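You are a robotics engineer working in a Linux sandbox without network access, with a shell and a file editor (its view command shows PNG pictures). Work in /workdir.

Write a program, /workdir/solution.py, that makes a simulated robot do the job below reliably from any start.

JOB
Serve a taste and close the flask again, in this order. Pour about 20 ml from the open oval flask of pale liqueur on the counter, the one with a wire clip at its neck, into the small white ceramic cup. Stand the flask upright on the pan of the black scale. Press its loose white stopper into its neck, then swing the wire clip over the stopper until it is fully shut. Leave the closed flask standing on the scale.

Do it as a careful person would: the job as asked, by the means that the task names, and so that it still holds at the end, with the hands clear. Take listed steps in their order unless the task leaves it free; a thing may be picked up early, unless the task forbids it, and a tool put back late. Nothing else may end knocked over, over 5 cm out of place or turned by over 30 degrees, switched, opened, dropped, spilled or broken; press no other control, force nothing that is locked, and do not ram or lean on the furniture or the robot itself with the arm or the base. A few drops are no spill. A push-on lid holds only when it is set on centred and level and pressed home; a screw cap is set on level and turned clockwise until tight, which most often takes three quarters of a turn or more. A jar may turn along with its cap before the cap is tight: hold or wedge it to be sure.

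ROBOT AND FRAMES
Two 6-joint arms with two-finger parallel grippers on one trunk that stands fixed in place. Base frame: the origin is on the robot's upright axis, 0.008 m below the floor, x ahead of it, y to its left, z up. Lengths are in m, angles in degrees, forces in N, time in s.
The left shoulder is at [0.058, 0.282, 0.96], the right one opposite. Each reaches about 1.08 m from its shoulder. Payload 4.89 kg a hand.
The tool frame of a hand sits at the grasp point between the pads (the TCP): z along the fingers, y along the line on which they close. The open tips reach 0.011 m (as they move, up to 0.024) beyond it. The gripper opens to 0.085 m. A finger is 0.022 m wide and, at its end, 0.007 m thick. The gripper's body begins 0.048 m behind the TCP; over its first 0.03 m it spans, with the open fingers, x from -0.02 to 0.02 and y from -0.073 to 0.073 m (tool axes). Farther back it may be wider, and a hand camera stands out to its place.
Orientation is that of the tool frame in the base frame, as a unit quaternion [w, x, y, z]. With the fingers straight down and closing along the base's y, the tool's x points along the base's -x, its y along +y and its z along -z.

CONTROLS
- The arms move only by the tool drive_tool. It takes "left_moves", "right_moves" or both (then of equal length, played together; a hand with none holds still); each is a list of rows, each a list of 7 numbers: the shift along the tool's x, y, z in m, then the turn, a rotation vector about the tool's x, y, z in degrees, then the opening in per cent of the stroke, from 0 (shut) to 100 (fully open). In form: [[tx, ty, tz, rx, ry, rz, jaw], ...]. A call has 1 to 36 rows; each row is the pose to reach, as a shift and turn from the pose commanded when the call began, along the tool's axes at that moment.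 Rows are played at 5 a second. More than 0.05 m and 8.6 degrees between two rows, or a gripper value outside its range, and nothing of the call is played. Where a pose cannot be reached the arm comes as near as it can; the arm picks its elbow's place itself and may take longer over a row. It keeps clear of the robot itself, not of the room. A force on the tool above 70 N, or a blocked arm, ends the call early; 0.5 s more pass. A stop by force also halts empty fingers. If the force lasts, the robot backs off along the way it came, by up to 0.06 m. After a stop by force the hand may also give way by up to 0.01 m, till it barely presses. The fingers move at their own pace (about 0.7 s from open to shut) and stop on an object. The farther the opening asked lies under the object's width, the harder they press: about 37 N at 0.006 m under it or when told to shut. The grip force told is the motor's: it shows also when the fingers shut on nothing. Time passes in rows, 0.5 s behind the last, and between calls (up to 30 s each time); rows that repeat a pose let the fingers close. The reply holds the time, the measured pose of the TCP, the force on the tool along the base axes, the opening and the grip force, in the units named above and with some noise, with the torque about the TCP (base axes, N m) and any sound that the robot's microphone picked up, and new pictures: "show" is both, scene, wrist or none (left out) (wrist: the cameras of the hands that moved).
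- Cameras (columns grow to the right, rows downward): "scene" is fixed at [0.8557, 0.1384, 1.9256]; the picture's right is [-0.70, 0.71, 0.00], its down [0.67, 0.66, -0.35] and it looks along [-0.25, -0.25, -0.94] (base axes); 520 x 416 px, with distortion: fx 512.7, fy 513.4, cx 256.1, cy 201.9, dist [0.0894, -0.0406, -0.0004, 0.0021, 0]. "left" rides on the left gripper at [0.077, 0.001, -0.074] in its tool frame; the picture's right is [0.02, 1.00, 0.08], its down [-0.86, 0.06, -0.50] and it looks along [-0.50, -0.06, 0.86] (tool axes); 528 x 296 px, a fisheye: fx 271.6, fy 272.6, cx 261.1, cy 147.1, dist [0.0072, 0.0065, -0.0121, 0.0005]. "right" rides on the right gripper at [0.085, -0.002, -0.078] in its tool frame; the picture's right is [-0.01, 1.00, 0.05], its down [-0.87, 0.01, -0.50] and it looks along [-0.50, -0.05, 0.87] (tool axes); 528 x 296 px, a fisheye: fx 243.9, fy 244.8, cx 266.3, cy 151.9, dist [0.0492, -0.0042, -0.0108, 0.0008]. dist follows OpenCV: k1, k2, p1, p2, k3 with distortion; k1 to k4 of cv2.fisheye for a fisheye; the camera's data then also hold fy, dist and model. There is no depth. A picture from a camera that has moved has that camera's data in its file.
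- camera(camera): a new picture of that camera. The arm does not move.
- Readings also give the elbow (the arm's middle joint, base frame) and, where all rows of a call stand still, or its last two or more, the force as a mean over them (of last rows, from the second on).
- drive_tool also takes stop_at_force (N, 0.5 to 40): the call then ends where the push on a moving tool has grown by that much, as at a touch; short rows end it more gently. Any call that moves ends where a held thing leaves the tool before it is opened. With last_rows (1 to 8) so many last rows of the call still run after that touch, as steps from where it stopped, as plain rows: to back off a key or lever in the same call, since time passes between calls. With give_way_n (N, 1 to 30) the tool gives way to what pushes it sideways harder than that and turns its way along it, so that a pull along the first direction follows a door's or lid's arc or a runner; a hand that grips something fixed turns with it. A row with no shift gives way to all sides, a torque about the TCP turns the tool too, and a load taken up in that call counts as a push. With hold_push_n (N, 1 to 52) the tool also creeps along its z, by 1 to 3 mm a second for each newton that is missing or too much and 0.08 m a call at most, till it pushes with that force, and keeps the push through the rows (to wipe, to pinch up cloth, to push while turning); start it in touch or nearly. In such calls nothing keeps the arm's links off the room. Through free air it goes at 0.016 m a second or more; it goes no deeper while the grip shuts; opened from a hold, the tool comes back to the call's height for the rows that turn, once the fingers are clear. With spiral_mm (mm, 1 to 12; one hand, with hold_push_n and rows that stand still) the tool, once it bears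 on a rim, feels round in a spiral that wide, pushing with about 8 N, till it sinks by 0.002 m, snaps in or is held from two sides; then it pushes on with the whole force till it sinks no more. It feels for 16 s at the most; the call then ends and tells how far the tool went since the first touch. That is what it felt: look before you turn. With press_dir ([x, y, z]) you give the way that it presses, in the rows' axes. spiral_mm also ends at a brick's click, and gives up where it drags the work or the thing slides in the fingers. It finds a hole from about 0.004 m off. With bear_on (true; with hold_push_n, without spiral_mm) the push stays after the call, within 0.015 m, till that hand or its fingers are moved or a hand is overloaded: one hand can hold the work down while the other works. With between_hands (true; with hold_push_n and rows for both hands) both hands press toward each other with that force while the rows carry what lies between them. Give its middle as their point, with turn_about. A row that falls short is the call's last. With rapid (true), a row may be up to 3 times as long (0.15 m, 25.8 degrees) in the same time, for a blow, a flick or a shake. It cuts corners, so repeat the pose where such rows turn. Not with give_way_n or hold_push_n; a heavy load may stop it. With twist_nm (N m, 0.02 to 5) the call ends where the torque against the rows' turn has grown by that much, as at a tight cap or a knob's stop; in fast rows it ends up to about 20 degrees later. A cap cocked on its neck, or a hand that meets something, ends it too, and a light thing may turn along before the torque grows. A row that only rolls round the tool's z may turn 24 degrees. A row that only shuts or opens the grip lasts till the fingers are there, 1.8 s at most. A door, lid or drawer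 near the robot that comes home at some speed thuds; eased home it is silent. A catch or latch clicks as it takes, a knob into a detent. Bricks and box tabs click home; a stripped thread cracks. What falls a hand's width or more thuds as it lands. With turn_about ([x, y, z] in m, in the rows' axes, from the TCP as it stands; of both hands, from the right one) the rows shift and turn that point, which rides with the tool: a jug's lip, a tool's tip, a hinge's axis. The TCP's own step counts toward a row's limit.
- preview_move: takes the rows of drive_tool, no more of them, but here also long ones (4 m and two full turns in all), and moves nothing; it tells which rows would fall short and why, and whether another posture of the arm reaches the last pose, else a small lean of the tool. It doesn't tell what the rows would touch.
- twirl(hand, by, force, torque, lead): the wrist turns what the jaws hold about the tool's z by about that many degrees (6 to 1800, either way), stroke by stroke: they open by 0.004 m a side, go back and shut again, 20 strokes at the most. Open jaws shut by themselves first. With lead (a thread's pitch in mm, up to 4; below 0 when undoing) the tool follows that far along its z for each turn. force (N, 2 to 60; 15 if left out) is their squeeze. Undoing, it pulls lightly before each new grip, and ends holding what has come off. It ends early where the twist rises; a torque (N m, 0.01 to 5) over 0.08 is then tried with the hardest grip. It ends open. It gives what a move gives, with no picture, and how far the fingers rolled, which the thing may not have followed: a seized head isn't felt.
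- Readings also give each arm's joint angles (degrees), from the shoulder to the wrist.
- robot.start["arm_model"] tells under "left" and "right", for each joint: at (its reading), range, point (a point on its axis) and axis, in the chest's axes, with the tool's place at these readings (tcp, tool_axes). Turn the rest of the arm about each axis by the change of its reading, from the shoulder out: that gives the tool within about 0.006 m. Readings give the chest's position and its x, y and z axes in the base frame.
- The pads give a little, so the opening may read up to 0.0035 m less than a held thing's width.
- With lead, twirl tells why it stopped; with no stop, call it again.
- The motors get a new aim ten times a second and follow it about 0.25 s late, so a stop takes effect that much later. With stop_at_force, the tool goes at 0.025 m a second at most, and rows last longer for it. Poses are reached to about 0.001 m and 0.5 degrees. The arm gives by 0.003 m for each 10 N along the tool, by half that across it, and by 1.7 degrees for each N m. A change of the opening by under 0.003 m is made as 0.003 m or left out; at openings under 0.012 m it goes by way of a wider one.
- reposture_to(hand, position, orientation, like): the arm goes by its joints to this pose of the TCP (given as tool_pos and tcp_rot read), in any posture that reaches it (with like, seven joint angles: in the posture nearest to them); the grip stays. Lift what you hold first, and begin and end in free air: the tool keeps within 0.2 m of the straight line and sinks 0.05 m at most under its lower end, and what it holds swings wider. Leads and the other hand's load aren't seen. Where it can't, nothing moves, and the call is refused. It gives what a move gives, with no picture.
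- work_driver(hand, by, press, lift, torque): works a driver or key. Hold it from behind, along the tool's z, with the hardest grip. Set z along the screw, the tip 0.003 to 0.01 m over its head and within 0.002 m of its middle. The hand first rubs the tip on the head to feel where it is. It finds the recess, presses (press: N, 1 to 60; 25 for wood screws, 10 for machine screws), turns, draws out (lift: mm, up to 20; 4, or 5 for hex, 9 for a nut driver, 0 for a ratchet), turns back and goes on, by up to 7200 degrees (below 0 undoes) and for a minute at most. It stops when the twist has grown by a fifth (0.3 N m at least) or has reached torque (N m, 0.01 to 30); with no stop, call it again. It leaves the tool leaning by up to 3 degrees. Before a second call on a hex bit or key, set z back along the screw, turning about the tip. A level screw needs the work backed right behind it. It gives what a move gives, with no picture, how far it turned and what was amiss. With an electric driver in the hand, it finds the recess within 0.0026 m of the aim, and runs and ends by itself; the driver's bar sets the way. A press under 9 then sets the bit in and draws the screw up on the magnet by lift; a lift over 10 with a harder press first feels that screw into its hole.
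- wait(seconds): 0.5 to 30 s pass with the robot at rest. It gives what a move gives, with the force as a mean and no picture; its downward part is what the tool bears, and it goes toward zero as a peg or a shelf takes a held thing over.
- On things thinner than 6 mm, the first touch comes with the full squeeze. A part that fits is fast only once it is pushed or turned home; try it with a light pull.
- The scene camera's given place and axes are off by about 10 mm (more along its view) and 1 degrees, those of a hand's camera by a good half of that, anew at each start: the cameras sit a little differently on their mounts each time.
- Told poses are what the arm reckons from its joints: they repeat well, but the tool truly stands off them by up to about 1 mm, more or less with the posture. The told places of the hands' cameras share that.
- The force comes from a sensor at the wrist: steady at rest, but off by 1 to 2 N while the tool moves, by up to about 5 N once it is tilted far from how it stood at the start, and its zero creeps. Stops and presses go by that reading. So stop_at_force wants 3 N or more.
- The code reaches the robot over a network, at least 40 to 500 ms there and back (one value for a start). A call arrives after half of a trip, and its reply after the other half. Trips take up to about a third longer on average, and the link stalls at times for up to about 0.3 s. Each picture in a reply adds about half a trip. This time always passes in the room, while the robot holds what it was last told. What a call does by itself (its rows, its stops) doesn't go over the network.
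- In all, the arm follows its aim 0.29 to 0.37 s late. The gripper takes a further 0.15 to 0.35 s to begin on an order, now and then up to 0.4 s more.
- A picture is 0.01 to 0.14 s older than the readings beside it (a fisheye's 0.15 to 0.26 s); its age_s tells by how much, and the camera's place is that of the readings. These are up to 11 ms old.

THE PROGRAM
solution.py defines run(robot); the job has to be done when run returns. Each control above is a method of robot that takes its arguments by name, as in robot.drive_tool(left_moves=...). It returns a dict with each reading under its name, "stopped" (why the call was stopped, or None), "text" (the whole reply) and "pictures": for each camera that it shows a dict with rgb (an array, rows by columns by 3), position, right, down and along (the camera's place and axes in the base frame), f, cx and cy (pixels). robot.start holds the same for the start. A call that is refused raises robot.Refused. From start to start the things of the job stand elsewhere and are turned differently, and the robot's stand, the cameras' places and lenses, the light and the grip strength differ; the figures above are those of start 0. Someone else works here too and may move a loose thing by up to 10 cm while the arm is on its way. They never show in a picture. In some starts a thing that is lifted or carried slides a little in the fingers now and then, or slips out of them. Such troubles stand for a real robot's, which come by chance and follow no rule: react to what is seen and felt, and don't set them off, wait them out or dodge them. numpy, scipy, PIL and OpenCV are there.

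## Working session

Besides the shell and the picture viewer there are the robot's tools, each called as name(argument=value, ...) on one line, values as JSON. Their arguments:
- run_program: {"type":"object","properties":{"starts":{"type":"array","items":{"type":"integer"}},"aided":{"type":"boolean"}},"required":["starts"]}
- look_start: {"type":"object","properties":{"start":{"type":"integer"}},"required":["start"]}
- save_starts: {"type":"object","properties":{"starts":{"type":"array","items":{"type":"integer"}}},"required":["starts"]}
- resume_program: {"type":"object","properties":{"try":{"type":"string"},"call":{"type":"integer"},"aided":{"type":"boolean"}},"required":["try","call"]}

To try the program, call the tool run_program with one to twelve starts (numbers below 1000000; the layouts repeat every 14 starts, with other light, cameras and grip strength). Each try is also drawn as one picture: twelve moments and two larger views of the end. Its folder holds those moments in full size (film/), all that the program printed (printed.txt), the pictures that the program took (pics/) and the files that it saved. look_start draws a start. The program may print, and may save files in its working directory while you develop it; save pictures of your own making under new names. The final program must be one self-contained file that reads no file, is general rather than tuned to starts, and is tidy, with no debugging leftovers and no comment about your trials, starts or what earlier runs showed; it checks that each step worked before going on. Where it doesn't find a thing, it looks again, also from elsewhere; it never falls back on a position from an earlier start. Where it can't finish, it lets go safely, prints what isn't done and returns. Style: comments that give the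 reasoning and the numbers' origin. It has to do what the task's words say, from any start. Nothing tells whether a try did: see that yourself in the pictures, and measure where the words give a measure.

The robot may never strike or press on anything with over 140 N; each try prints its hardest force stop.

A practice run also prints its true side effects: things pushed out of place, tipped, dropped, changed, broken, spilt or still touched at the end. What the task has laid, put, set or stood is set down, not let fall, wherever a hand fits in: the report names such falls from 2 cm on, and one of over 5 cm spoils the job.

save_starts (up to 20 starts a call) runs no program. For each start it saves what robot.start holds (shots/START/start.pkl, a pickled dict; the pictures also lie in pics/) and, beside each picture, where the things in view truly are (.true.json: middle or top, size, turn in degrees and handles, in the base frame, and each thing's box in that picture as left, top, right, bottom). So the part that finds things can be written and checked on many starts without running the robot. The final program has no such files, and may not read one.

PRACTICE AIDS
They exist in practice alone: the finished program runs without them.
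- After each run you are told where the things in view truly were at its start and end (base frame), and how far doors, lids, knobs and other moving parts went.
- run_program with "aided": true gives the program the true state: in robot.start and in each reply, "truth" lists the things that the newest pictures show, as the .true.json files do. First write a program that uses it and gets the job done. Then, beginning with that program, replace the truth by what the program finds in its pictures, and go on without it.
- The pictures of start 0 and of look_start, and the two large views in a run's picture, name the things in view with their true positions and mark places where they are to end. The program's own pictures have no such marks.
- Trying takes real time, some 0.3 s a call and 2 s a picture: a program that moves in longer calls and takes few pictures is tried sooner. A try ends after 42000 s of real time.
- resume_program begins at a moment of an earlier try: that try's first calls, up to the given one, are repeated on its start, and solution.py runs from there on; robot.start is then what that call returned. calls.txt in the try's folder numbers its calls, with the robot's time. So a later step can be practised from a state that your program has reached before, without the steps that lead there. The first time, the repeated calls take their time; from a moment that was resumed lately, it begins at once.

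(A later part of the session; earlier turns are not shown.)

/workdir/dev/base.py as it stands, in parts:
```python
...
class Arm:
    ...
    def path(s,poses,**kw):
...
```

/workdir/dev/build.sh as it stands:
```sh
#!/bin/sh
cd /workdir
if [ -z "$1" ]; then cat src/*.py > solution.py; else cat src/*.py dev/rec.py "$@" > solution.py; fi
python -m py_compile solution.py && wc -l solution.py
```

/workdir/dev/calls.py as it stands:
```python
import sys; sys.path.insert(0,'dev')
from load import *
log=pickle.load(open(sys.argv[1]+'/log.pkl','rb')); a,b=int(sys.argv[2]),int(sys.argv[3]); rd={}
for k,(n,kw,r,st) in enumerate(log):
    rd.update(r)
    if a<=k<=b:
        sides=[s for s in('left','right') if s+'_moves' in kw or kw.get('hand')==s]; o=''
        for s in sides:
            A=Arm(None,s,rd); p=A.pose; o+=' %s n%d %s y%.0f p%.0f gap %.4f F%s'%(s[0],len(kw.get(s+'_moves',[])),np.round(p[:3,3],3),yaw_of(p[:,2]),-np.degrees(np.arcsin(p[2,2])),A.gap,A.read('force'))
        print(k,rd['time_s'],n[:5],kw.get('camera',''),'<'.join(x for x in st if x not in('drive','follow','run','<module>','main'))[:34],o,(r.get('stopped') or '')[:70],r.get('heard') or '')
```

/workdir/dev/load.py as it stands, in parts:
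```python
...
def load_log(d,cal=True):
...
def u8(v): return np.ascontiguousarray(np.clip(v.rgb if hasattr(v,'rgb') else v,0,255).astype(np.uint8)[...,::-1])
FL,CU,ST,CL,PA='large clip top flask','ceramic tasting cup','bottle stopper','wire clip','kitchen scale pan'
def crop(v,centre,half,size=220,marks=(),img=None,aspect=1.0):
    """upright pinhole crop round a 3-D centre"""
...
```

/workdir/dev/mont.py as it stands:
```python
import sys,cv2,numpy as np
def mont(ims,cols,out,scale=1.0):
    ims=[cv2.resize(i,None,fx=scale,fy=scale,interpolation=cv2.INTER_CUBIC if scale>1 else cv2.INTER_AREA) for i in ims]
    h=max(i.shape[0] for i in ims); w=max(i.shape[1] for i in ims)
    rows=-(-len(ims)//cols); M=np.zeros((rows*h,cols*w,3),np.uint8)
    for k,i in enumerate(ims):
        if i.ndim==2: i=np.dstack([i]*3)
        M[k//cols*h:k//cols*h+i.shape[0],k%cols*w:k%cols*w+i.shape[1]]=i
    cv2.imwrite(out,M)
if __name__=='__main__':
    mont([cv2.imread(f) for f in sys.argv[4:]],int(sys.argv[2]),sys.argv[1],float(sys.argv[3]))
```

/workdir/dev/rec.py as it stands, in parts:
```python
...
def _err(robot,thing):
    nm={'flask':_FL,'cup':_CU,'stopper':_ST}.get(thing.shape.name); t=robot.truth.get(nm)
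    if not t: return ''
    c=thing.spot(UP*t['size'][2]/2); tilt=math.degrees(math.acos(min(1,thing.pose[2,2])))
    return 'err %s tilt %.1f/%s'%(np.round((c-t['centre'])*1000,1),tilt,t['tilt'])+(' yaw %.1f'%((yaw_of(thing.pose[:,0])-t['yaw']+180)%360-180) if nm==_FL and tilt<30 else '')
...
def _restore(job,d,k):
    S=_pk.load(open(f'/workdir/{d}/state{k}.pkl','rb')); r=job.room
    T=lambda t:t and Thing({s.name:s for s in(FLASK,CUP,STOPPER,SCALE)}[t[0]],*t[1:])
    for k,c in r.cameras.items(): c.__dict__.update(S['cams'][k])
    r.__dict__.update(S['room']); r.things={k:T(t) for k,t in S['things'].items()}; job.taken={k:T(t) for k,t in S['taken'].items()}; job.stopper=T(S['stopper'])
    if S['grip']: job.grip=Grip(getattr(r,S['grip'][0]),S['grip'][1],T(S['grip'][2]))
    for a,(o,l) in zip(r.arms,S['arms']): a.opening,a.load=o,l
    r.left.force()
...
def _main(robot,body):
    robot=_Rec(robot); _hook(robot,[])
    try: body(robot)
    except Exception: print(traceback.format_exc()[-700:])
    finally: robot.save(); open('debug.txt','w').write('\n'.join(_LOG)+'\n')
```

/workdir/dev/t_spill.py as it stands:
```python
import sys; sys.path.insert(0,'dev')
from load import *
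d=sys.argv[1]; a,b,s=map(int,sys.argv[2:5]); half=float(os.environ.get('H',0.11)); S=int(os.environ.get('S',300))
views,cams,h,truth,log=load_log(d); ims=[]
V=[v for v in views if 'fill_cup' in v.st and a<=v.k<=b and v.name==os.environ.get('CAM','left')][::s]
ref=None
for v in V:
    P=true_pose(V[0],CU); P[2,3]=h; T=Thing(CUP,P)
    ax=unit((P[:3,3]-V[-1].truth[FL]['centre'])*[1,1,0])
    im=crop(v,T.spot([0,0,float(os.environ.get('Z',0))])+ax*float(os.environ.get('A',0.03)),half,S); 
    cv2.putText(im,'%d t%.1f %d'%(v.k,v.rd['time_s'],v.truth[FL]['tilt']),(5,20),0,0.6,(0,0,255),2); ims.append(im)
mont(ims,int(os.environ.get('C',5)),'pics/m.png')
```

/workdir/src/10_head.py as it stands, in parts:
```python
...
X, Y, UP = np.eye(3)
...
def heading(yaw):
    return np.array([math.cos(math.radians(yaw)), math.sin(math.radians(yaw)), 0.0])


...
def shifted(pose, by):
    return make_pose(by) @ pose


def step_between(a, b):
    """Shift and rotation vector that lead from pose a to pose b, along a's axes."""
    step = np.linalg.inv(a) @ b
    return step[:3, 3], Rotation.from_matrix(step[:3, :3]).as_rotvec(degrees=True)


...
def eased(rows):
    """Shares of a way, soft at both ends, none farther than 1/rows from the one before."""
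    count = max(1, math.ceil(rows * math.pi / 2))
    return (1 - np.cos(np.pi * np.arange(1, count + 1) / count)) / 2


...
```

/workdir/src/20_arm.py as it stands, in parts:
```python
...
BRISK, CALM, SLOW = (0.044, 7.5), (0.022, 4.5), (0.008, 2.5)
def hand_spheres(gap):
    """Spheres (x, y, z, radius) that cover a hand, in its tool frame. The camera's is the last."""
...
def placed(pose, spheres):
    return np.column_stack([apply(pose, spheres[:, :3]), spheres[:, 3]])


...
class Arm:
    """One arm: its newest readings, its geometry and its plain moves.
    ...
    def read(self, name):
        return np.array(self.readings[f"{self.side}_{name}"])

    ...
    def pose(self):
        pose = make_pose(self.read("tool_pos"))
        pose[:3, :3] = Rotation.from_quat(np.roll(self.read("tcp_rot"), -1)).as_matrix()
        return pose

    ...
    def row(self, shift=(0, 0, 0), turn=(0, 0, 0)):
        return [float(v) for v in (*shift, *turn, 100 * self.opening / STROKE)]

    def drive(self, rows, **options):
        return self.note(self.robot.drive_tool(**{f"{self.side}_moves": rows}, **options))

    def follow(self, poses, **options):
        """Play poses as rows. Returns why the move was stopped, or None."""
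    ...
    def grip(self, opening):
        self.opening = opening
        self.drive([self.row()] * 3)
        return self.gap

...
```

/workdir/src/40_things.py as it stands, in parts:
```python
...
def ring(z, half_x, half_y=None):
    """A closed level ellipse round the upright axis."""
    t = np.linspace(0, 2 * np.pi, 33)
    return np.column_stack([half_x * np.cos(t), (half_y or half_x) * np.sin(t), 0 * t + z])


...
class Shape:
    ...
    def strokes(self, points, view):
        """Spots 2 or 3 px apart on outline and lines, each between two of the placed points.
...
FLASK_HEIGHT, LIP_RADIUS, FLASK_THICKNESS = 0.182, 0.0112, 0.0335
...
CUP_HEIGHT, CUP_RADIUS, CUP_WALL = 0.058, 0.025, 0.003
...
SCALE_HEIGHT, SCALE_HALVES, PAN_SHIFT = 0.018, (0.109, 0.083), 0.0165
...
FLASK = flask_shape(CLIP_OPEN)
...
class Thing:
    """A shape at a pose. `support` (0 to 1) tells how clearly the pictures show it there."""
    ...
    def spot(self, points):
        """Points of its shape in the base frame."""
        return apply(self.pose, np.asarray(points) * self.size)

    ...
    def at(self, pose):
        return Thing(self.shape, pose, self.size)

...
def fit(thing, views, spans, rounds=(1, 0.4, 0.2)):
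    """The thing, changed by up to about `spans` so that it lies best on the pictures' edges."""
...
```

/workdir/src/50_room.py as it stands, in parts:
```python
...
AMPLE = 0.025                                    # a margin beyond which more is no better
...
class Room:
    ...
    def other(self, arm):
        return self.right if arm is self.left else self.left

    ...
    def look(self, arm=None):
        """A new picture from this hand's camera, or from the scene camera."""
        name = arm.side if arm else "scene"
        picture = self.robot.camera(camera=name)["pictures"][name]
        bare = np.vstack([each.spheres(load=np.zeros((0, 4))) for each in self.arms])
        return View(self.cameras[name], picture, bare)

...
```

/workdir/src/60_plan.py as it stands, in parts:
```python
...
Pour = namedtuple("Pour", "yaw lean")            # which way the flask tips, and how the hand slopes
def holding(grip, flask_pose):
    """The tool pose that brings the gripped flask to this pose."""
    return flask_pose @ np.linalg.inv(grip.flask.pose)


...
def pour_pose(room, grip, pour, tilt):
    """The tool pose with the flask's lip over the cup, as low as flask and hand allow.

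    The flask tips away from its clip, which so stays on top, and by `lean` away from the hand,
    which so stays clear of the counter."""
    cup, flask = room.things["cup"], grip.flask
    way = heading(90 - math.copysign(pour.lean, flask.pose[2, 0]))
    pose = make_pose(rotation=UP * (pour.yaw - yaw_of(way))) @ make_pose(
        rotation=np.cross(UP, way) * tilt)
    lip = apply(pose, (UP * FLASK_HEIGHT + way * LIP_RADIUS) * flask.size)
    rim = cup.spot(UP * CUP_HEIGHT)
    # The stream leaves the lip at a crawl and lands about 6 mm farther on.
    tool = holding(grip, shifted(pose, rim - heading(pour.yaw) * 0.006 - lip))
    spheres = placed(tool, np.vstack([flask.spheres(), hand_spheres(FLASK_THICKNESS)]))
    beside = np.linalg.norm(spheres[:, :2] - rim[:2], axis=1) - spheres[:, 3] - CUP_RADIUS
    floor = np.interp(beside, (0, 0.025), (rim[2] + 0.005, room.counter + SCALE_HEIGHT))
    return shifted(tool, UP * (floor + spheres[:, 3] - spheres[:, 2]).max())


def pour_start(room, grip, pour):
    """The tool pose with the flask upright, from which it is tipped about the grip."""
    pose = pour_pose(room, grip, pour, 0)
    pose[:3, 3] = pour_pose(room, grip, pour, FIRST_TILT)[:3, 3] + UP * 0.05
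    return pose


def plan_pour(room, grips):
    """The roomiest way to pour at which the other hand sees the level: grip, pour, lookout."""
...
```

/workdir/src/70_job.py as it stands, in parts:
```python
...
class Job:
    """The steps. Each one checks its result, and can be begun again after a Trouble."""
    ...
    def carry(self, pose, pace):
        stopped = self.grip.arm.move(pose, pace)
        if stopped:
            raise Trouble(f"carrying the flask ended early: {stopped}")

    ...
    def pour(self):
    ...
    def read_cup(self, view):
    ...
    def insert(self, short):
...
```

View /workdir/pics/m.png

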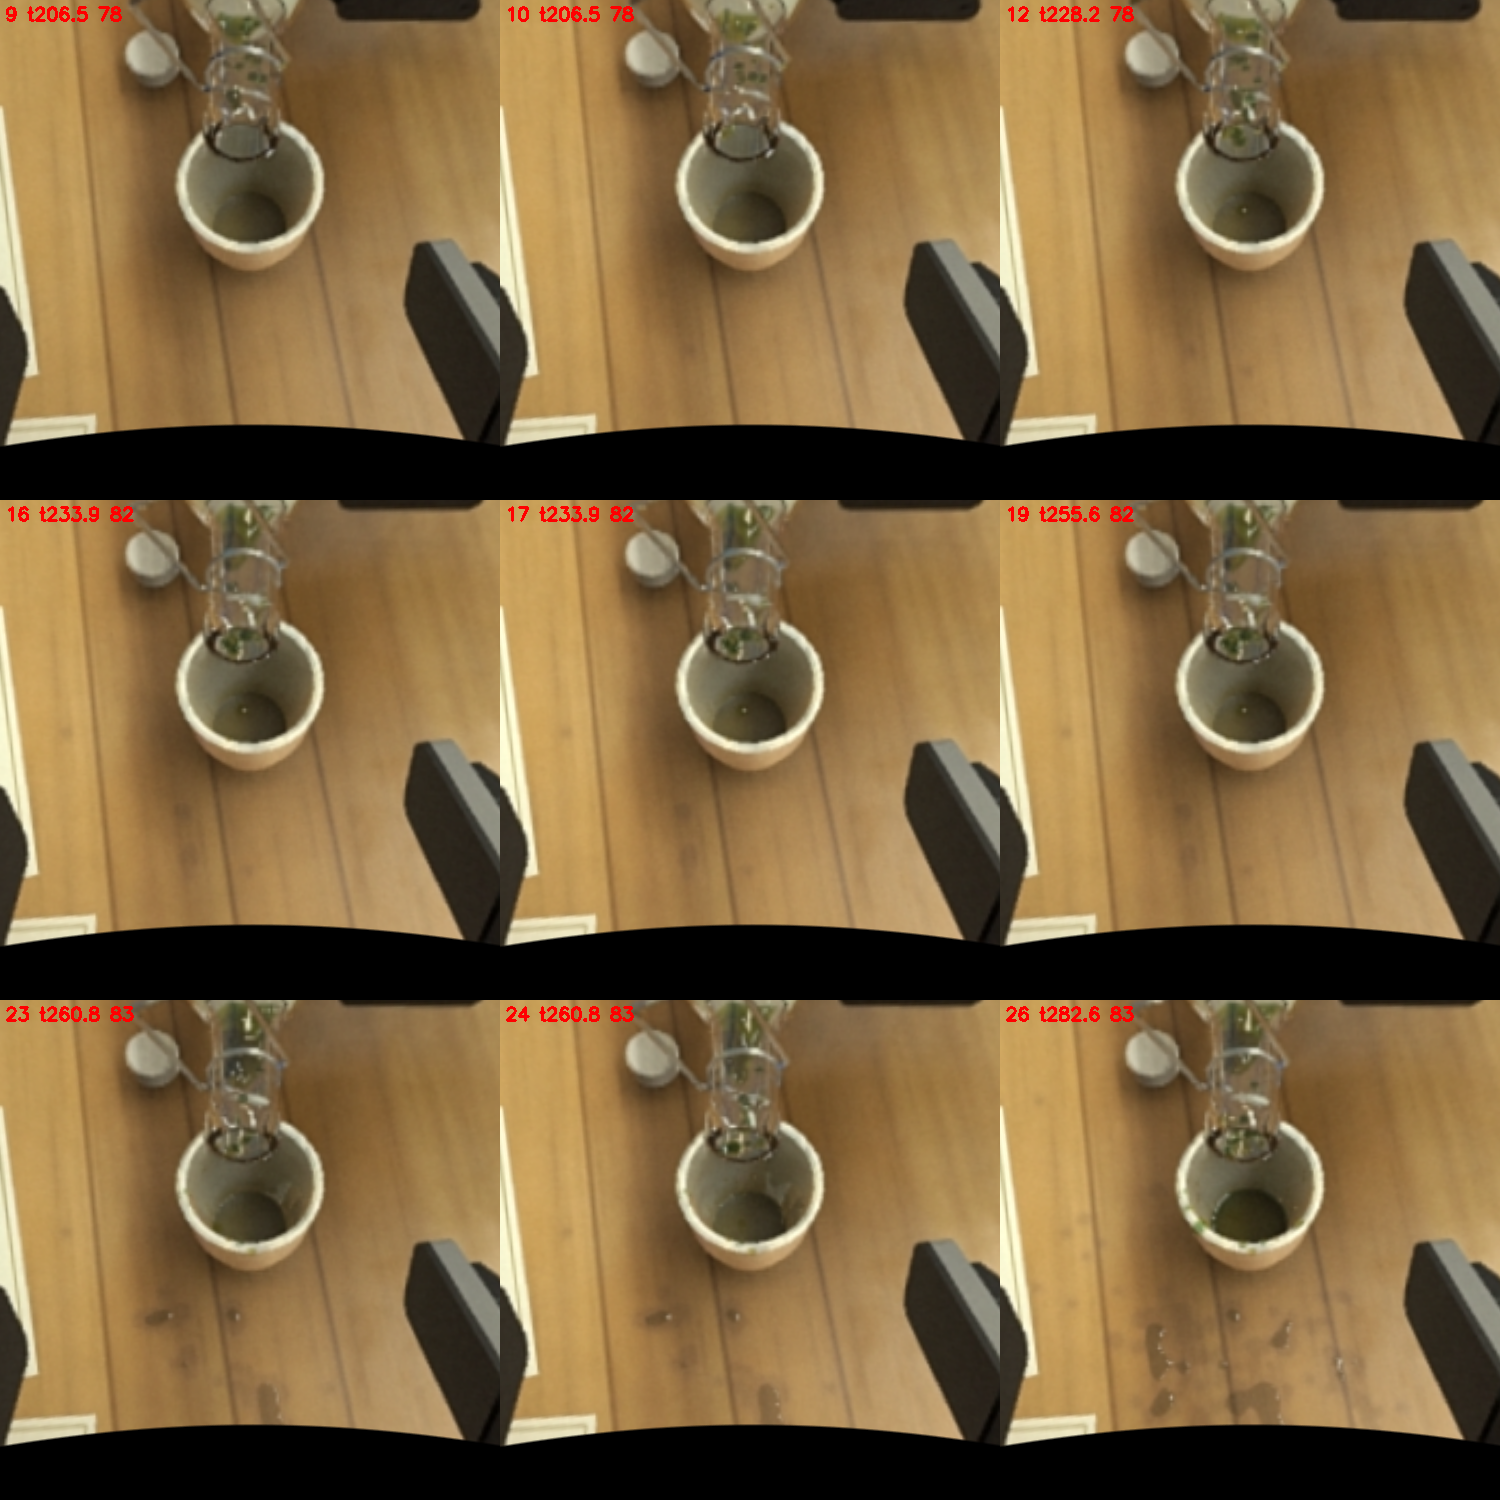

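```bash
cd /workdir && python - <<'E'
import re
p='src/60_plan.py'; s=open(p).read()
old=s[s.index("    # The stream leaves the lip at a crawl"):s.index("def pour_start")]
new='''    # Single drops fly on along the neck: the lower and the nearer the lip, the more the cup catches.
    tool = holding(grip, shifted(pose, rim - heading(pour.yaw) * 0.012 - lip))
    spheres = placed(tool, np.vstack([flask.spheres(), hand_spheres(FLASK_THICKNESS)]))
    beside = np.linalg.norm(spheres[:, :2] - rim[:2], axis=1) - spheres[:, 3] - CUP_RADIUS
    floor = np.interp(beside, (-0.004, 0.02), (rim[2] + 0.001, room.counter + SCALE_HEIGHT))
    return shifted(tool, UP * (floor + spheres[:, 3] - spheres[:, 2]).max())


'''
s=s.replace(old,new); open(p,'w').write(s)
E
cat > dev/x_spit.py <<'E'
def _body(robot):
    job=Job(robot); _restore(job,'runs/019_start15',78); room=job.room
    (arm,_,_),pour,lookout=plan_pour(room,[(job.grip,AMPLE)]); w=room.other(arm); pour=Pour(80,25)
    P=lambda t:pour_pose(room,job.grip,pour,t)
    for t in (70,78,84,90,96):
        f=job.grip.flask.at(P(t)@job.grip.flask.pose); print(t,'lip over rim',f.spot(ring(0.182,0.0112))[:,2].min()-room.things['cup'].spot(UP*CUP_HEIGHT)[2])
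    def fill_cup():
        job.carry(P(56),CALM)
        arm.follow([P(56+20*s) for s in eased(8)]); rest=76
        for t in np.arange(82,93.1,1):
            ts=[rest+(t-rest)*s for s in (1/3,2/3,1,1,1)]+[t-6*s for s in (1/3,2/3,1,1)]
            arm.drive([arm.row(*step_between(P(rest),P(x))) for x in ts]); rest=t-6
            robot.wait(seconds=1); a=job.read_cup(room.look(w)); robot.wait(seconds=2); b=job.read_cup(room.look(w))
            print(t,'%.1f %.1f'%(a,b),'rest err %.2f'%(math.degrees(math.acos((arm.pose@job.grip.flask.pose)[2,2]))-rest),_err(robot,job.grip.flask.at(arm.pose@job.grip.flask.pose)))
            if b>45: break
    fill_cup()
def run(robot): _main(robot,_body)
E
dev/build.sh dev/x_spit.py
```

```text
1538 solution.py
```

resume_program(try="019_start15", call=78, aided=true)

```text
start 15: the program ran to its end; ended at 297 s after 63 calls; force stops 0; side effects: stock clip tipped; stock clip is still touched; picture: runs/021_start15/film.png
truly, at the start (base frame, m): large clip top flask middle [0.665, 0.025, 0.942], turned -28.0 degrees; ceramic tasting cup middle [0.849, 0.042, 0.88], turned 112.0 degrees; kitchen scale pan top [0.885, -0.254, 0.869], turned -73.0 degrees; wire clip middle [0.653, 0.002, 1.009], turned to 85.0 degrees (shut 0.0, open 85.0)
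truly, at the end (base frame, m): large clip top flask middle [0.831, -0.061, 0.918], turned -7.0 degrees; ceramic tasting cup middle [0.849, 0.042, 0.88], turned 112.0 degrees; kitchen scale pan top [0.885, -0.254, 0.869], turned -73.0 degrees; wire clip middle [0.852, 0.002, 0.946], turned to 85.0 degrees (shut 0.0, open 85.0); bottle stopper middle [0.879, -0.044, 0.859], turned -129.0 degrees; certificate card middle [0.97, 0.168, 0.851], its own corners [[0.94, 0.235, 0.851], [0.925, 0.109, 0.851], [1.0, 0.1, 0.851], [1.015, 0.226, 0.851]], 100% lying open; certificate card middle [0.988, 0.027, 0.851], its own corners [[0.947, 0.089, 0.851], [0.954, -0.038, 0.851], [1.03, -0.034, 0.851], [1.023, 0.093, 0.851]], 100% lying open; kitchen scale middle [0.867, -0.259, 0.86], turned -73.0 degrees; kitchen scale tare button middle [0.802, -0.337, 0.87], slid to -0.0 (shut 0.0, open 0.002); rubber stamp middle [1.122, 0.056, 0.89], turned -107.0 degrees; ink pad middle [1.15, -0.077, 0.859], turned -98.0 degrees; box lid middle [1.201, 0.195, 0.947], turned -94.0 degrees; gift box middle [1.201, 0.195, 0.899], turned -94.0 degrees; funnel middle [0.995, -0.402, 0.913], turned -18.0 degrees
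truly, parts that move: wire clip turns from 0 (shut) to 85 (open) degrees: 85 at the start, 85 to 85 on the way, 85 at the end; kitchen scale tare button slides from 0 (shut) to 2 (open) mm: -0 at the start, -0 to -0 on the way, -0 at the end
70 lip over rim 0.025928529406623713
78 lip over rim 0.006900087457172965
84 lip over rim 0.003999833779967377
90 lip over rim 0.003002064789165426
96 lip over rim 0.002126364492757493
82.0 0.0 0.0 rest err -0.14 err [-1.9 -0.2 -0.3] tilt 75.9/76
83.0 0.0 0.0 rest err 0.23 err [-1.5  0.5  0.6] tilt 77.2/77
84.0 0.0 0.0 rest err 0.04 err [-0.7 -0.1  0.2] tilt 78.0/78
85.0 0.0 0.0 rest err -0.02 err [-1.3  0.4  0.4] tilt 79.0/79
86.0 1.7 2.5 rest err -0.07 err [0.  0.4 1.4] tilt 79.9/80
87.0 5.0 5.3 rest err -0.08 err [-0.1  2.9  1.1] tilt 80.9/80
88.0 10.9 10.7 rest err -0.10 err [-0.6  2.7  1.2] tilt 81.9/81
89.0 16.5 16.5 rest err -0.03 err [-0.2  3.1  0.3] tilt 83.0/82
90.0 21.3 21.6 rest err -0.04 err [-0.8  2.8  0.9] tilt 84.0/83
91.0 27.6 27.3 rest err -0.17 err [-1.   2.5  1.3] tilt 84.8/84
92.0 35.3 36.0 rest err -0.19 err [-0.4  2.8  0.6] tilt 85.8/85
93.0 43.6 43.6 rest err 0.01 err [-0.3  2.5  0.9] tilt 87.0/86
```

```bash
cd /workdir && cp runs/019_start15/cal.pkl runs/021_start15/ && S=380 C=4 A=0.01 python dev/t_spill.py runs/021_start15 7 142 2
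```

```text
(no output)
```

View /workdir/pics/m.png

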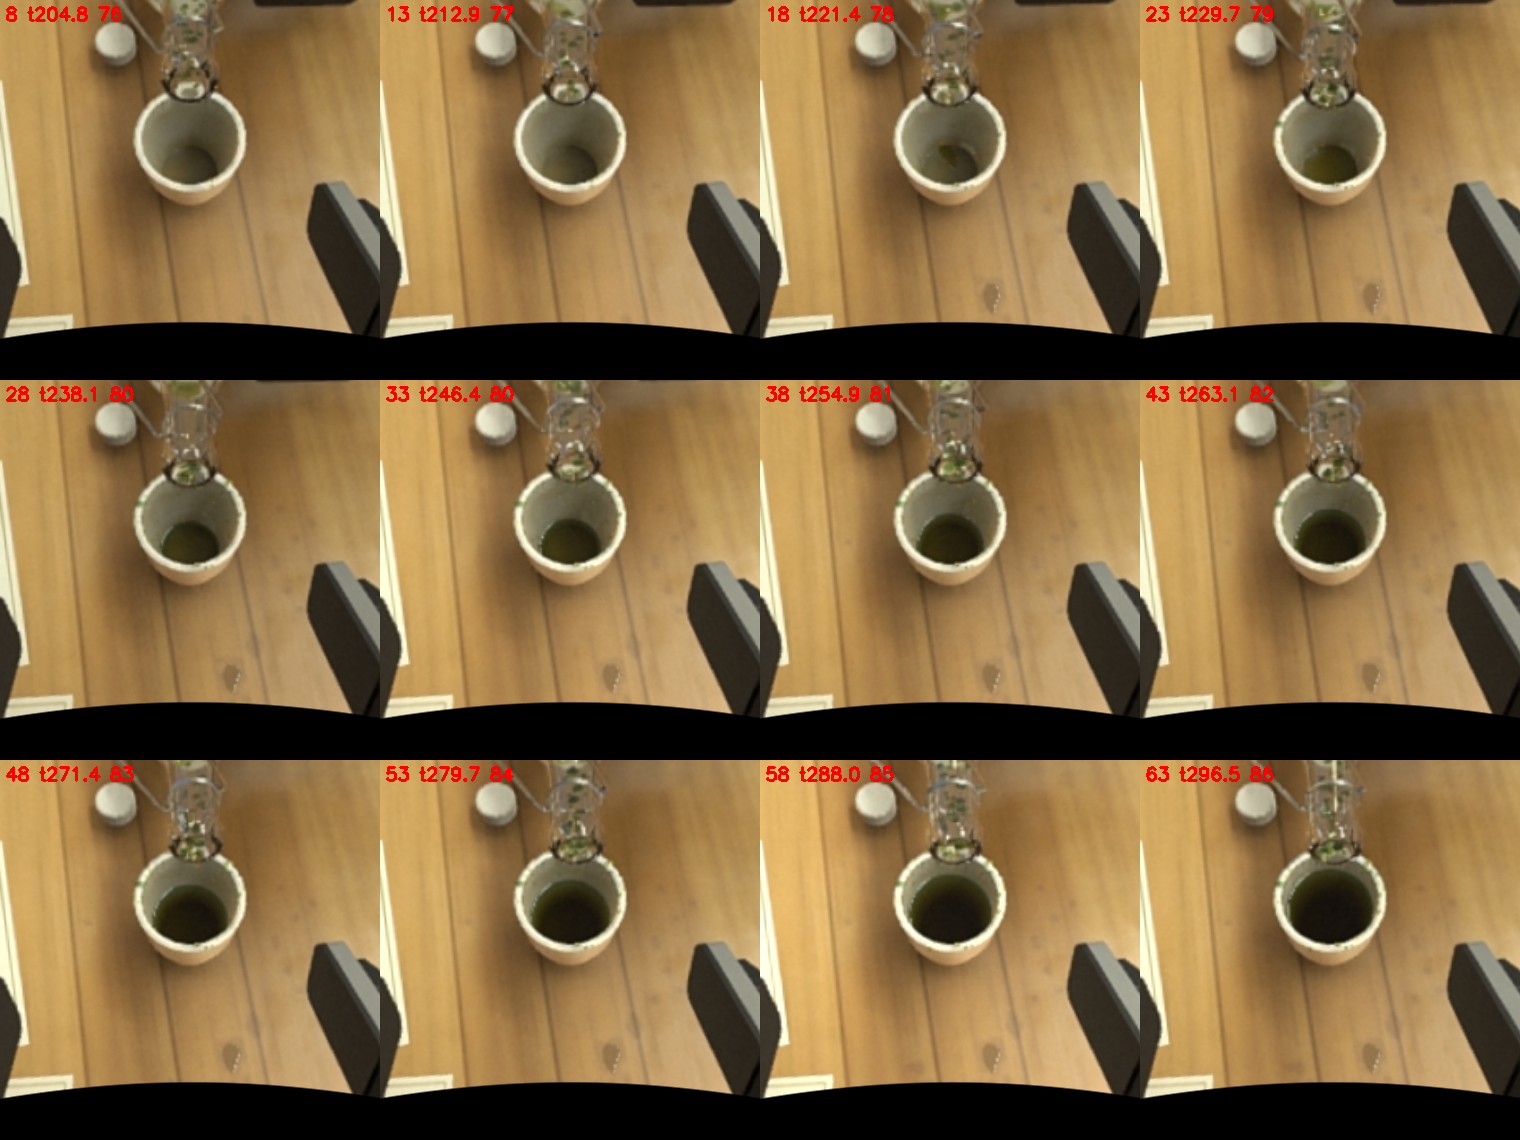

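```bash
cd /workdir && cat > dev/t_track.py <<'E'
import sys; sys.path.insert(0,'dev')
from load import *
ims=[]
for d,sd,k,step,N in (('runs/021_start15','runs/019_start15',78,2,12),('runs/019_start16','runs/019_start16',79,4,14)):
    views,cams,h,truth,log=load_log(d); S=pickle.load(open(f'{sd}/state{k}.pkl','rb')); side,fl,(nm,pose,size)=S['grip']
    V=[v for v in views if 'fill_cup' in v.st and v.name not in(side,'scene')][::step][:N]
    for i,v in enumerate(V):
        tool=Arm(None,side,v.rd).pose; T=Thing(FLASK,tool@pose,size)
        s0=fit(T,[v],(0.0005,0,0.0005,0,0,0,0),rounds=(1,)).support
        F=fit(T,[v],(0.01,0.001,0.01,0,10,0,0)); R=T.pose[:3,:3]
        print(v.k,v.truth[FL]['tilt'],'true c',np.round((v.truth[FL]['centre']-T.spot(UP*0.091))@R*1000,1),'fit c',np.round((F.spot(UP*0.091)-T.spot(UP*0.091))@R*1000,1),'lip',np.round((F.spot(UP*0.182)-T.spot(UP*0.182))@R*1000,1),'rot %.1f'%step_between(T.pose,F.pose)[1][1],'sup %.2f %.2f'%(s0,F.support))
        if i in(3,7,11):
            def pts(t):
                p=t.spot(t.shape.points); a,b,s,_=t.shape.strokes(p,v); return p[a]+(p[b]-p[a])*s[:,None]
            ims.append(crop(v,T.spot(UP*0.12),0.085,500,marks=[(pts(T),(0,0,255)),(pts(F),(255,0,0))]))
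mont(ims,3,'pics/m.png')
E
python dev/t_track.py
```

```text
6 76 true c [ 1.5 -0.4  0.4] fit c [1.3 0.6 0.8] lip [1.6 0.6 0.8] rot 0.2 sup 0.25 0.43
11 77 true c [ 1.7 -0.3 -0.5] fit c [1.5 0.5 0.5] lip [1.3 0.5 0.5] rot -0.1 sup 0.28 0.41
16 78 true c [ 0.7 -0.1  0.2] fit c [1.1 0.6 0.8] lip [1.3 0.6 0.8] rot 0.1 sup 0.21 0.38
21 79 true c [ 1.5 -0.3 -0.2] fit c [1.  0.2 1.4] lip [1.  0.2 1.4] rot -0.1 sup 0.28 0.39
26 80 true c [1.  0.4 0. ] fit c [0.9 0.6 0.9] lip [1.2 0.6 0.9] rot 0.2 sup 0.30 0.43
31 80 true c [ 0.8  0.1 -3. ] fit c [ 0.2  0.5 -1.5] lip [-1.2  0.5 -1.5] rot -0.9 sup 0.25 0.38
36 81 true c [ 1.3  0.1 -2.7] fit c [ 0.6  0.1 -1.5] lip [-1.2  0.1 -1.5] rot -1.1 sup 0.22 0.41
41 82 true c [ 0.7 -0.5 -3.1] fit c [ 0.7 -0.2 -1.1] lip [-1.9 -0.2 -1.1] rot -1.7 sup 0.23 0.40
46 83 true c [ 1.4 -0.2 -2.7] fit c [ 0.5 -0.3 -0.7] lip [-1.8 -0.3 -0.7] rot -1.4 sup 0.27 0.42
51 84 true c [ 1.4 -0.  -2.3] fit c [ 0.6 -0.4 -1. ] lip [-2.1 -0.4 -1. ] rot -1.7 sup 0.27 0.39
56 85 true c [ 1.   0.  -2.8] fit c [ 0.4 -0.5 -0.9] lip [-1.4 -0.5 -0.9] rot -1.1 sup 0.19 0.38
61 86 true c [ 1.   0.4 -2.5] fit c [ 0.3  0.  -1.2] lip [-1.2  0.  -1.3] rot -1.0 sup 0.21 0.35
80 0 true c [-3.4  0.1  0.4] fit c [-5.7  0.8 -7.9] lip [-13.9   0.8  -8.3] rot -5.2 sup -0.01 0.30
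94 67 true c [-2.4 -0.1  1. ] fit c [-2.4 -0.3  2.1] lip [-2.5 -0.3  2.1] rot -0.1 sup 0.06 0.37
106 76 true c [-2.7 -0.3  0.7] fit c [-4.6  0.8  0.1] lip [-2.   0.8  0.1] rot 1.6 sup 0.10 0.25
118 81 true c [-3.1 -0.2  1.1] fit c [-5.3  1.6 -0.1] lip [-1.2  1.6 -0.2] rot 2.6 sup 0.06 0.20
130 82 true c [-3.3 -0.2  0.8] fit c [-5.1  1.4 -0.4] lip [-1.7  1.4 -0.5] rot 2.2 sup 0.09 0.20
142 81 true c [-2.2  0.1  0.9] fit c [-2.3 -0.1  0. ] lip [-2.1 -0.1  0. ] rot 0.1 sup 0.12 0.19
154 79 true c [-3.1  0.1  0.9] fit c [-4.   0.5  1.2] lip [-1.   0.5  1.2] rot 1.9 sup 0.07 0.20
166 80 true c [-2.8 -0.1  0.4] fit c [-5.8  2.3 -0.9] lip [-2.1  2.3 -1. ] rot 2.3 sup 0.07 0.24
178 79 true c [-3.  -0.4  1.2] fit c [-4.8  1.3 -0. ] lip [-1.2  1.3 -0.1] rot 2.3 sup 0.08 0.23
190 79 true c [-3.   0.4  0.6] fit c [-2.2 -0.6  0.4] lip [-2.  -0.6  0.4] rot 0.2 sup 0.09 0.21
202 80 true c [-2.3 -0.4  0.7] fit c [-5.   1.1  0.2] lip [-0.9  1.1  0.1] rot 2.6 sup 0.08 0.18
214 80 true c [-3.1 -0.1  1. ] fit c [-3.7  2.  -0.6] lip [-2.3  2.  -0.6] rot 0.9 sup 0.08 0.23
226 81 true c [-2.8 -0.1  0.9] fit c [-4.6  0.7  0.8] lip [-1.6  0.7  0.7] rot 1.9 sup 0.08 0.20
238 81 true c [-2.5  0.3  0.9] fit c [-5.1  1.9 -0.6] lip [-1.3  1.9 -0.7] rot 2.4 sup 0.05 0.21
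```

View /workdir/pics/m.png

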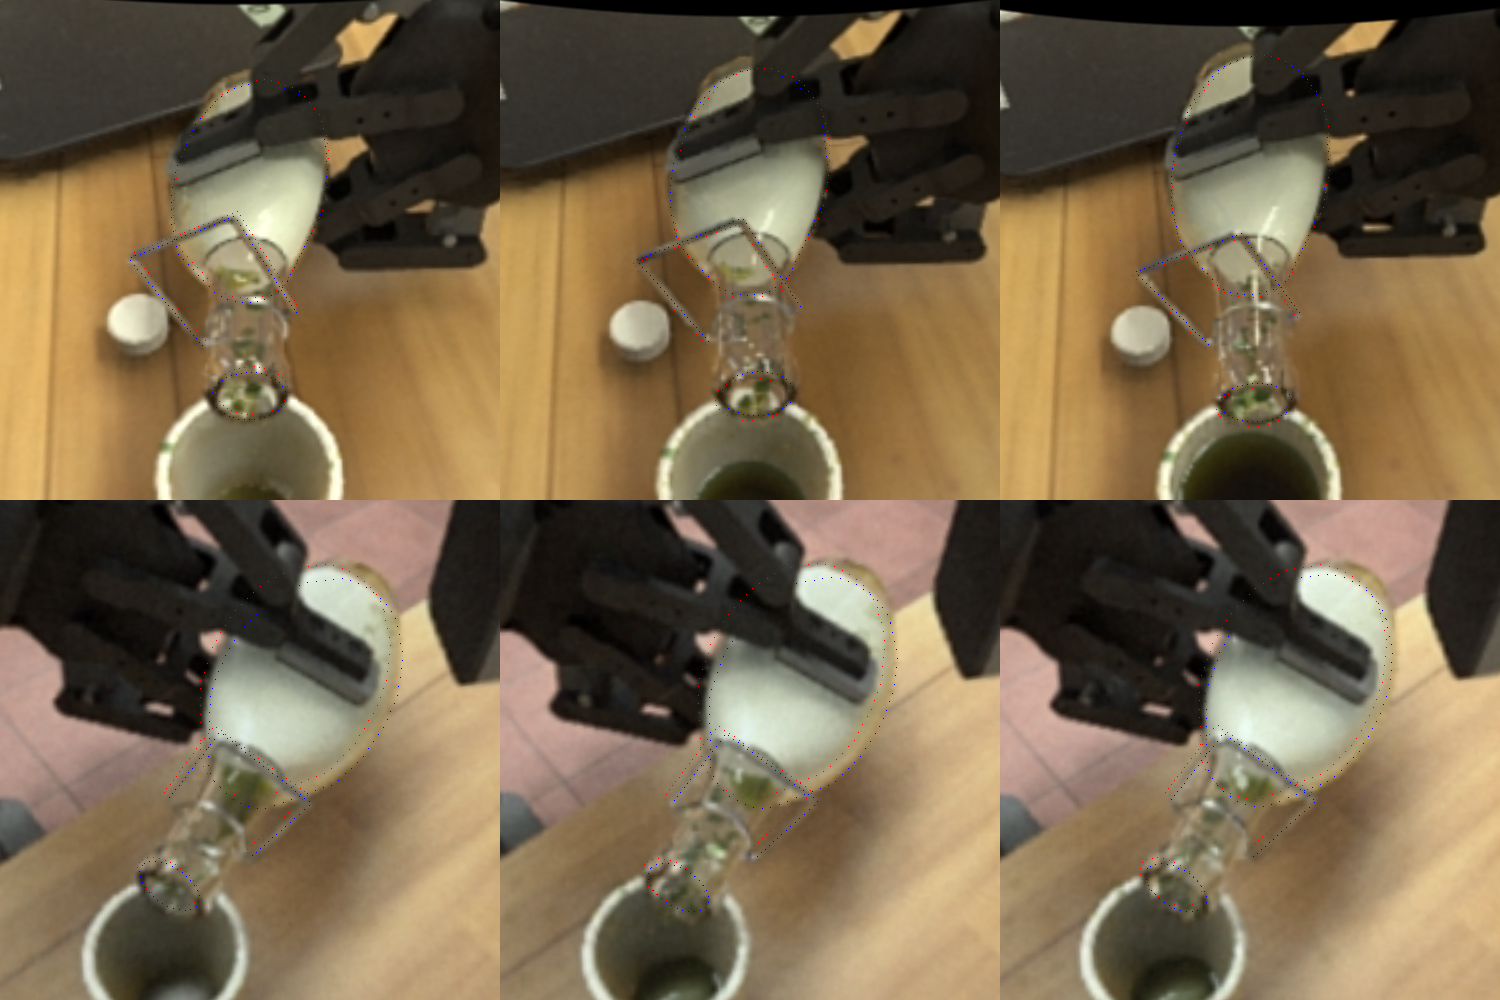

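```bash
cd /workdir && grep -A40 "STEP insert" runs/018_start5/debug.txt | cut -c1-420; python dev/calls.py runs/019_start15 220 251 | cut -c1-170
```

```text
220 426.7 drive  grip<clasp<steady_flask<plug<g<_bo  l n3 [ 0.846 -0.224  0.969] y-42 p-0 gap 0.0328 F[-2.   1.5  3.2]  
221 426.7 camer right look<insert<g<plug<g<_body<_main   
222 426.7 camer left look<insert<g<plug<g<_body<_main   
223 430.3 drive  move<insert<g<plug<g  r n8 [ 0.853 -0.236  1.104] y50 p60 gap 0.0236 F[-0.4  0.2  0.4]  
224 432.2 drive  move<insert<g<plug<g  r n5 [ 0.853 -0.236  1.086] y51 p60 gap 0.0236 F[-0.3 -0.1  0.3]  
225 437.4 drive  insert<g<plug<g<_body<_main  r n4 [ 0.854 -0.234  1.08 ] y51 p60 gap 0.0236 F[-0.3  0.5  2.8] stopped in row 4 (right hand): it sank and bears again, or 
226 439.3 drive  grip<insert<g<plug<g<_body  r n3 [ 0.854 -0.234  1.078] y51 p60 gap 0.0448 F[-0.4  0.1  0.7]  
227 442.6 drive  move<insert<g<plug<g  r n12 [ 0.83  -0.262  1.115] y51 p60 gap 0.0448 F[-0.3  0.2  0.3]  
228 442.6 camer right look<shut_clip<g<_body<_main   
229 442.6 camer left look<shut_clip<g<_body<_main   
230 445.4 drive  grip<swing_clip<g<shut_clip<g<_bod  r n3 [ 0.83  -0.262  1.115] y51 p60 gap 0.0448 F[-0.2  0.3  0.1]  
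231 446.8 drive  move<swing_clip<g<shut_clip<g  r n2 [ 0.828 -0.264  1.115] y50 p60 gap 0.0448 F[-0.1  0.1  0.3]  
232 451.5 drive  move<swing_clip<g<shut_clip<g  r n16 [ 0.828 -0.264  1.04 ] y49 p60 gap 0.0445 F[0.  0.2 0.4]  
233 452.9 wait  force<swing_clip<g<shut_clip<g<_bo   
234 454.3 drive  grip<clasp<swing_clip<g<shut_clip<  r n3 [ 0.828 -0.264  1.04 ] y49 p60 gap 0.0416 F[-0.1  0.4  0.7]  
235 456.5 drive  grip<clasp<swing_clip<g<shut_clip<  r n3 [ 0.828 -0.265  1.041] y50 p60 gap 0.0328 F[ 1.2 -1.8  1.6]  
236 457.8 drive  move<nudge<swing_clip<g<shut_clip  r n2 [ 0.829 -0.265  1.042] y50 p60 gap 0.0328 F[ 0.9 -2.6 -4.3]  
237 459.1 drive  move<nudge<swing_clip<g<shut_clip  r n2 [ 0.829 -0.264  1.045] y50 p60 gap 0.0328 F[ 0.2 -3.7 -7.6]  
238 462.6 drive  grip<swing_clip<g<shut_clip<g<_bod  r n3 [ 0.829 -0.265  1.043] y52 p61 gap 0.0455 F[-0.6  0.1  0.4]  
239 465.1 drive  move<nudge<swing_clip<g<shut_clip  r n8 [ 0.829 -0.264  1.084] y50 p60 gap 0.0455 F[-0.1 -0.1 -0.1]  
240 466.9 drive  grip<release_flask<shut_clip<g<_bo  l n3 [ 0.847 -0.224  0.968] y-42 p-0 gap 0.0380 F[-2.1  0.4  3.1]  
241 468.8 drive  grip<release_flask<shut_clip<g<_bo  l n3 [ 0.847 -0.224  0.969] y-42 p-0 gap 0.0599 F[-2.5  0.4  3.2]  
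242 471.2 drive  move<release_flask<shut_clip<g<_bo  l n7 [ 0.787 -0.17   0.968] y-42 p-0 gap 0.0599 F[-1.7  0.8  2.8]  
243 471.2 camer left look<shut_clip<g<_body<_main   
244 473.3 drive  grip<steady_flask<shut_clip<g<_bod  l n3 [ 0.787 -0.17   0.968] y-42 p-0 gap 0.0599 F[-1.6  0.8  2.7]  
245 475.0 drive  travel<steady_flask<shut_clip<g<_b  l n4 [ 0.787 -0.17   1.039] y-42 p-0 gap 0.0599 F[-1.9  1.4  2.8]  
246 475.0 camer left look<confirm<g<steady_flask<shut_c   
247 475.0 camer scene look<confirm<g<steady_flask<shut_c   
248 478.2 drive  move<steady_flask<shut_clip<g<_bod  l n7 [ 0.847 -0.222  1.038] y-44 p0 gap 0.0599 F[-2.9  1.   2.1]  
249 480.3 drive  grip<clasp<steady_flask<shut_clip<  l n3 [ 0.847 -0.222  1.038] y-44 p0 gap 0.0308 F[-2.5  1.   2.6]  
250 482.6 drive  grip<clasp<steady_flask<shut_clip<  l n3 [ 0.847 -0.222  1.038] y-44 p0 gap 0.0000 F[-2.8  0.8  2.5]  
251 484.7 drive  grip<clasp<steady_flask<shut_clip<  l n3 [ 0.848 -0.223  1.038] y-44 p0 gap 0.0475 F[-2.2  1.2  2.6]  grep: runs/018_start5/debug.txt: No such file or directory
```

```bash
cd /workdir && ls runs/019_start15/film; grep -E "swing|press|snap" runs/018_start5/printed.txt | cut -c1-300; python - <<'E'
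import sys; sys.path.insert(0,'dev')
from load import *
views,cams,h,truth,log=load_log('runs/019_start15')
ims=[cv2.resize(u8(v),(792,444),interpolation=cv2.INTER_CUBIC) for v in views if v.k in(228,229,243,246)]
mont(ims,2,'pics/m.png'); print(log[225][2]['text'][-900:]); print(log[225][2]['stopped'])
print(truth[FL])
E
```

```text
00_0s.png
01_30s.png
02_53s.png
03_103s.png
04_125s.png
05_159s.png
06_188s.png
07_261s.png
08_326s.png
09_389s.png
10_443s.png
11_485s.png
 snap [-0.0006  0.0021 -0.0106] [-1.1  0.2  1.6] ['time_s: 290.4', "right joints allow a turn about the tool's z of: [40.0, -300.0]", 'the right tool went since the first touch: [-0.0005, 0.0017, -0.011]', 'heard: snap', 'stopped in row 4 (right hand): it sank and bears again, or is held from two si
swing 83.0 -0.08054242598193016 [-0.57  1.26  0.05] 0.0328
swing 76.0 -3.948369963036008 [ 1.63  1.36 -3.55] 0.0328
swing 69.0 -2.777667907874218 [ 0.93  1.86 -2.15] 0.0328
swing 62.0 -3.483443518105531 [ 0.33  1.56 -3.15] 0.0328
swing 55.0 -3.7614977233914395 [ 0.53  2.26 -3.05] 0.0328
swing 48.0 -3.791638474365789 [ 1.23  1.56 -3.35] 0.0328
swing 41.0 -4.261025909417891 [ 2.03  2.96 -2.35] 0.0328
swing 34.0 -5.250603376198562 [ 3.33  3.26 -2.65] 0.0328
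swing 27.0 -5.4266286713870455 [ 2.33  3.86 -3.15] 0.0328
swing 20.0 -5.608205083194205 [ 2.23  4.46 -2.85] 0.0328
swing 13.0 -5.581707270236982 [ 2.63  4.46 -2.55] 0.0328
press 1 -3.708884745571539 [ 1.81  3.25 -0.29] -0.00614743196998335 0.0224
press 2 -7.227561603990187 [5.01 5.35 1.21] -0.005981632220438269 0.0224
press 3 -9.393528435368717 [5.31 7.75 1.01] -0.005121917238995044 0.0224
press 4 -12.304272878788668 [7.41 9.85 1.81] -0.004428882847704548 0.0224
press 5 -15.27204558660569 [ 9.01 12.35  2.41] -0.0036814627138400686 0.0224
press 6 -14.94044608751549 [ 8.41 12.35  3.21] -0.002794554861109863 0.0224
ft_torque: [0.27, 0.23, 0.14]
left_finger_gap: 0.0328
left_grip_force: 87.6
left_joint angles: [28.6, 63.3, 0.0, 38.9, 12.3, -76.9, 0.3]
left_elbow: [0.3898, 0.232, 1.1508]
right_tool_pos: [0.8543, -0.2341, 1.0796]
right_tcp_rot: [-0.111, 0.872, 0.414, 0.236]
right_force: [-0.3, 0.5, 2.8]
right_mean force: [-0.32, 0.23, 8.71]
right_ft_torque: [-0.06, 0.01, -0.02]
right_finger_gap: 0.0236
right_grip_force: 87.5
right_joint angles: [-3.4, 32.5, 0.0, 66.6, 118.1, 65.9, 129.9]
right_elbow: [0.2889, -0.4271, 1.318]
right joints allow a turn about the tool's z of: [40.0, -300.0]
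the right tool went since the first touch: [0.0017, 0.0012, -0.006]
chest position: [-0.0001, 0.0, 0.96]
chest axes: [[1.0, 0.0, 0.0001], [0.0, 1.0, -0.0001], [-0.0001, 0.0001, 1.0]]
heard: snap
stopped in row 4 (right hand): it sank and bears again, or is held from two sides; the commanded pose is now the measured one
stopped in row 4 (right hand): it sank and bears again, or is held from two sides; the commanded pose is now the measured one
{'name': 'large clip top flask', 'centre': [0.873, -0.245, 0.96], 'size': [0.071, 0.034, 0.182], 'yaw': 4.0, 'tilt': 0, 'foot_top_z': [0.869, 1.051]}
```

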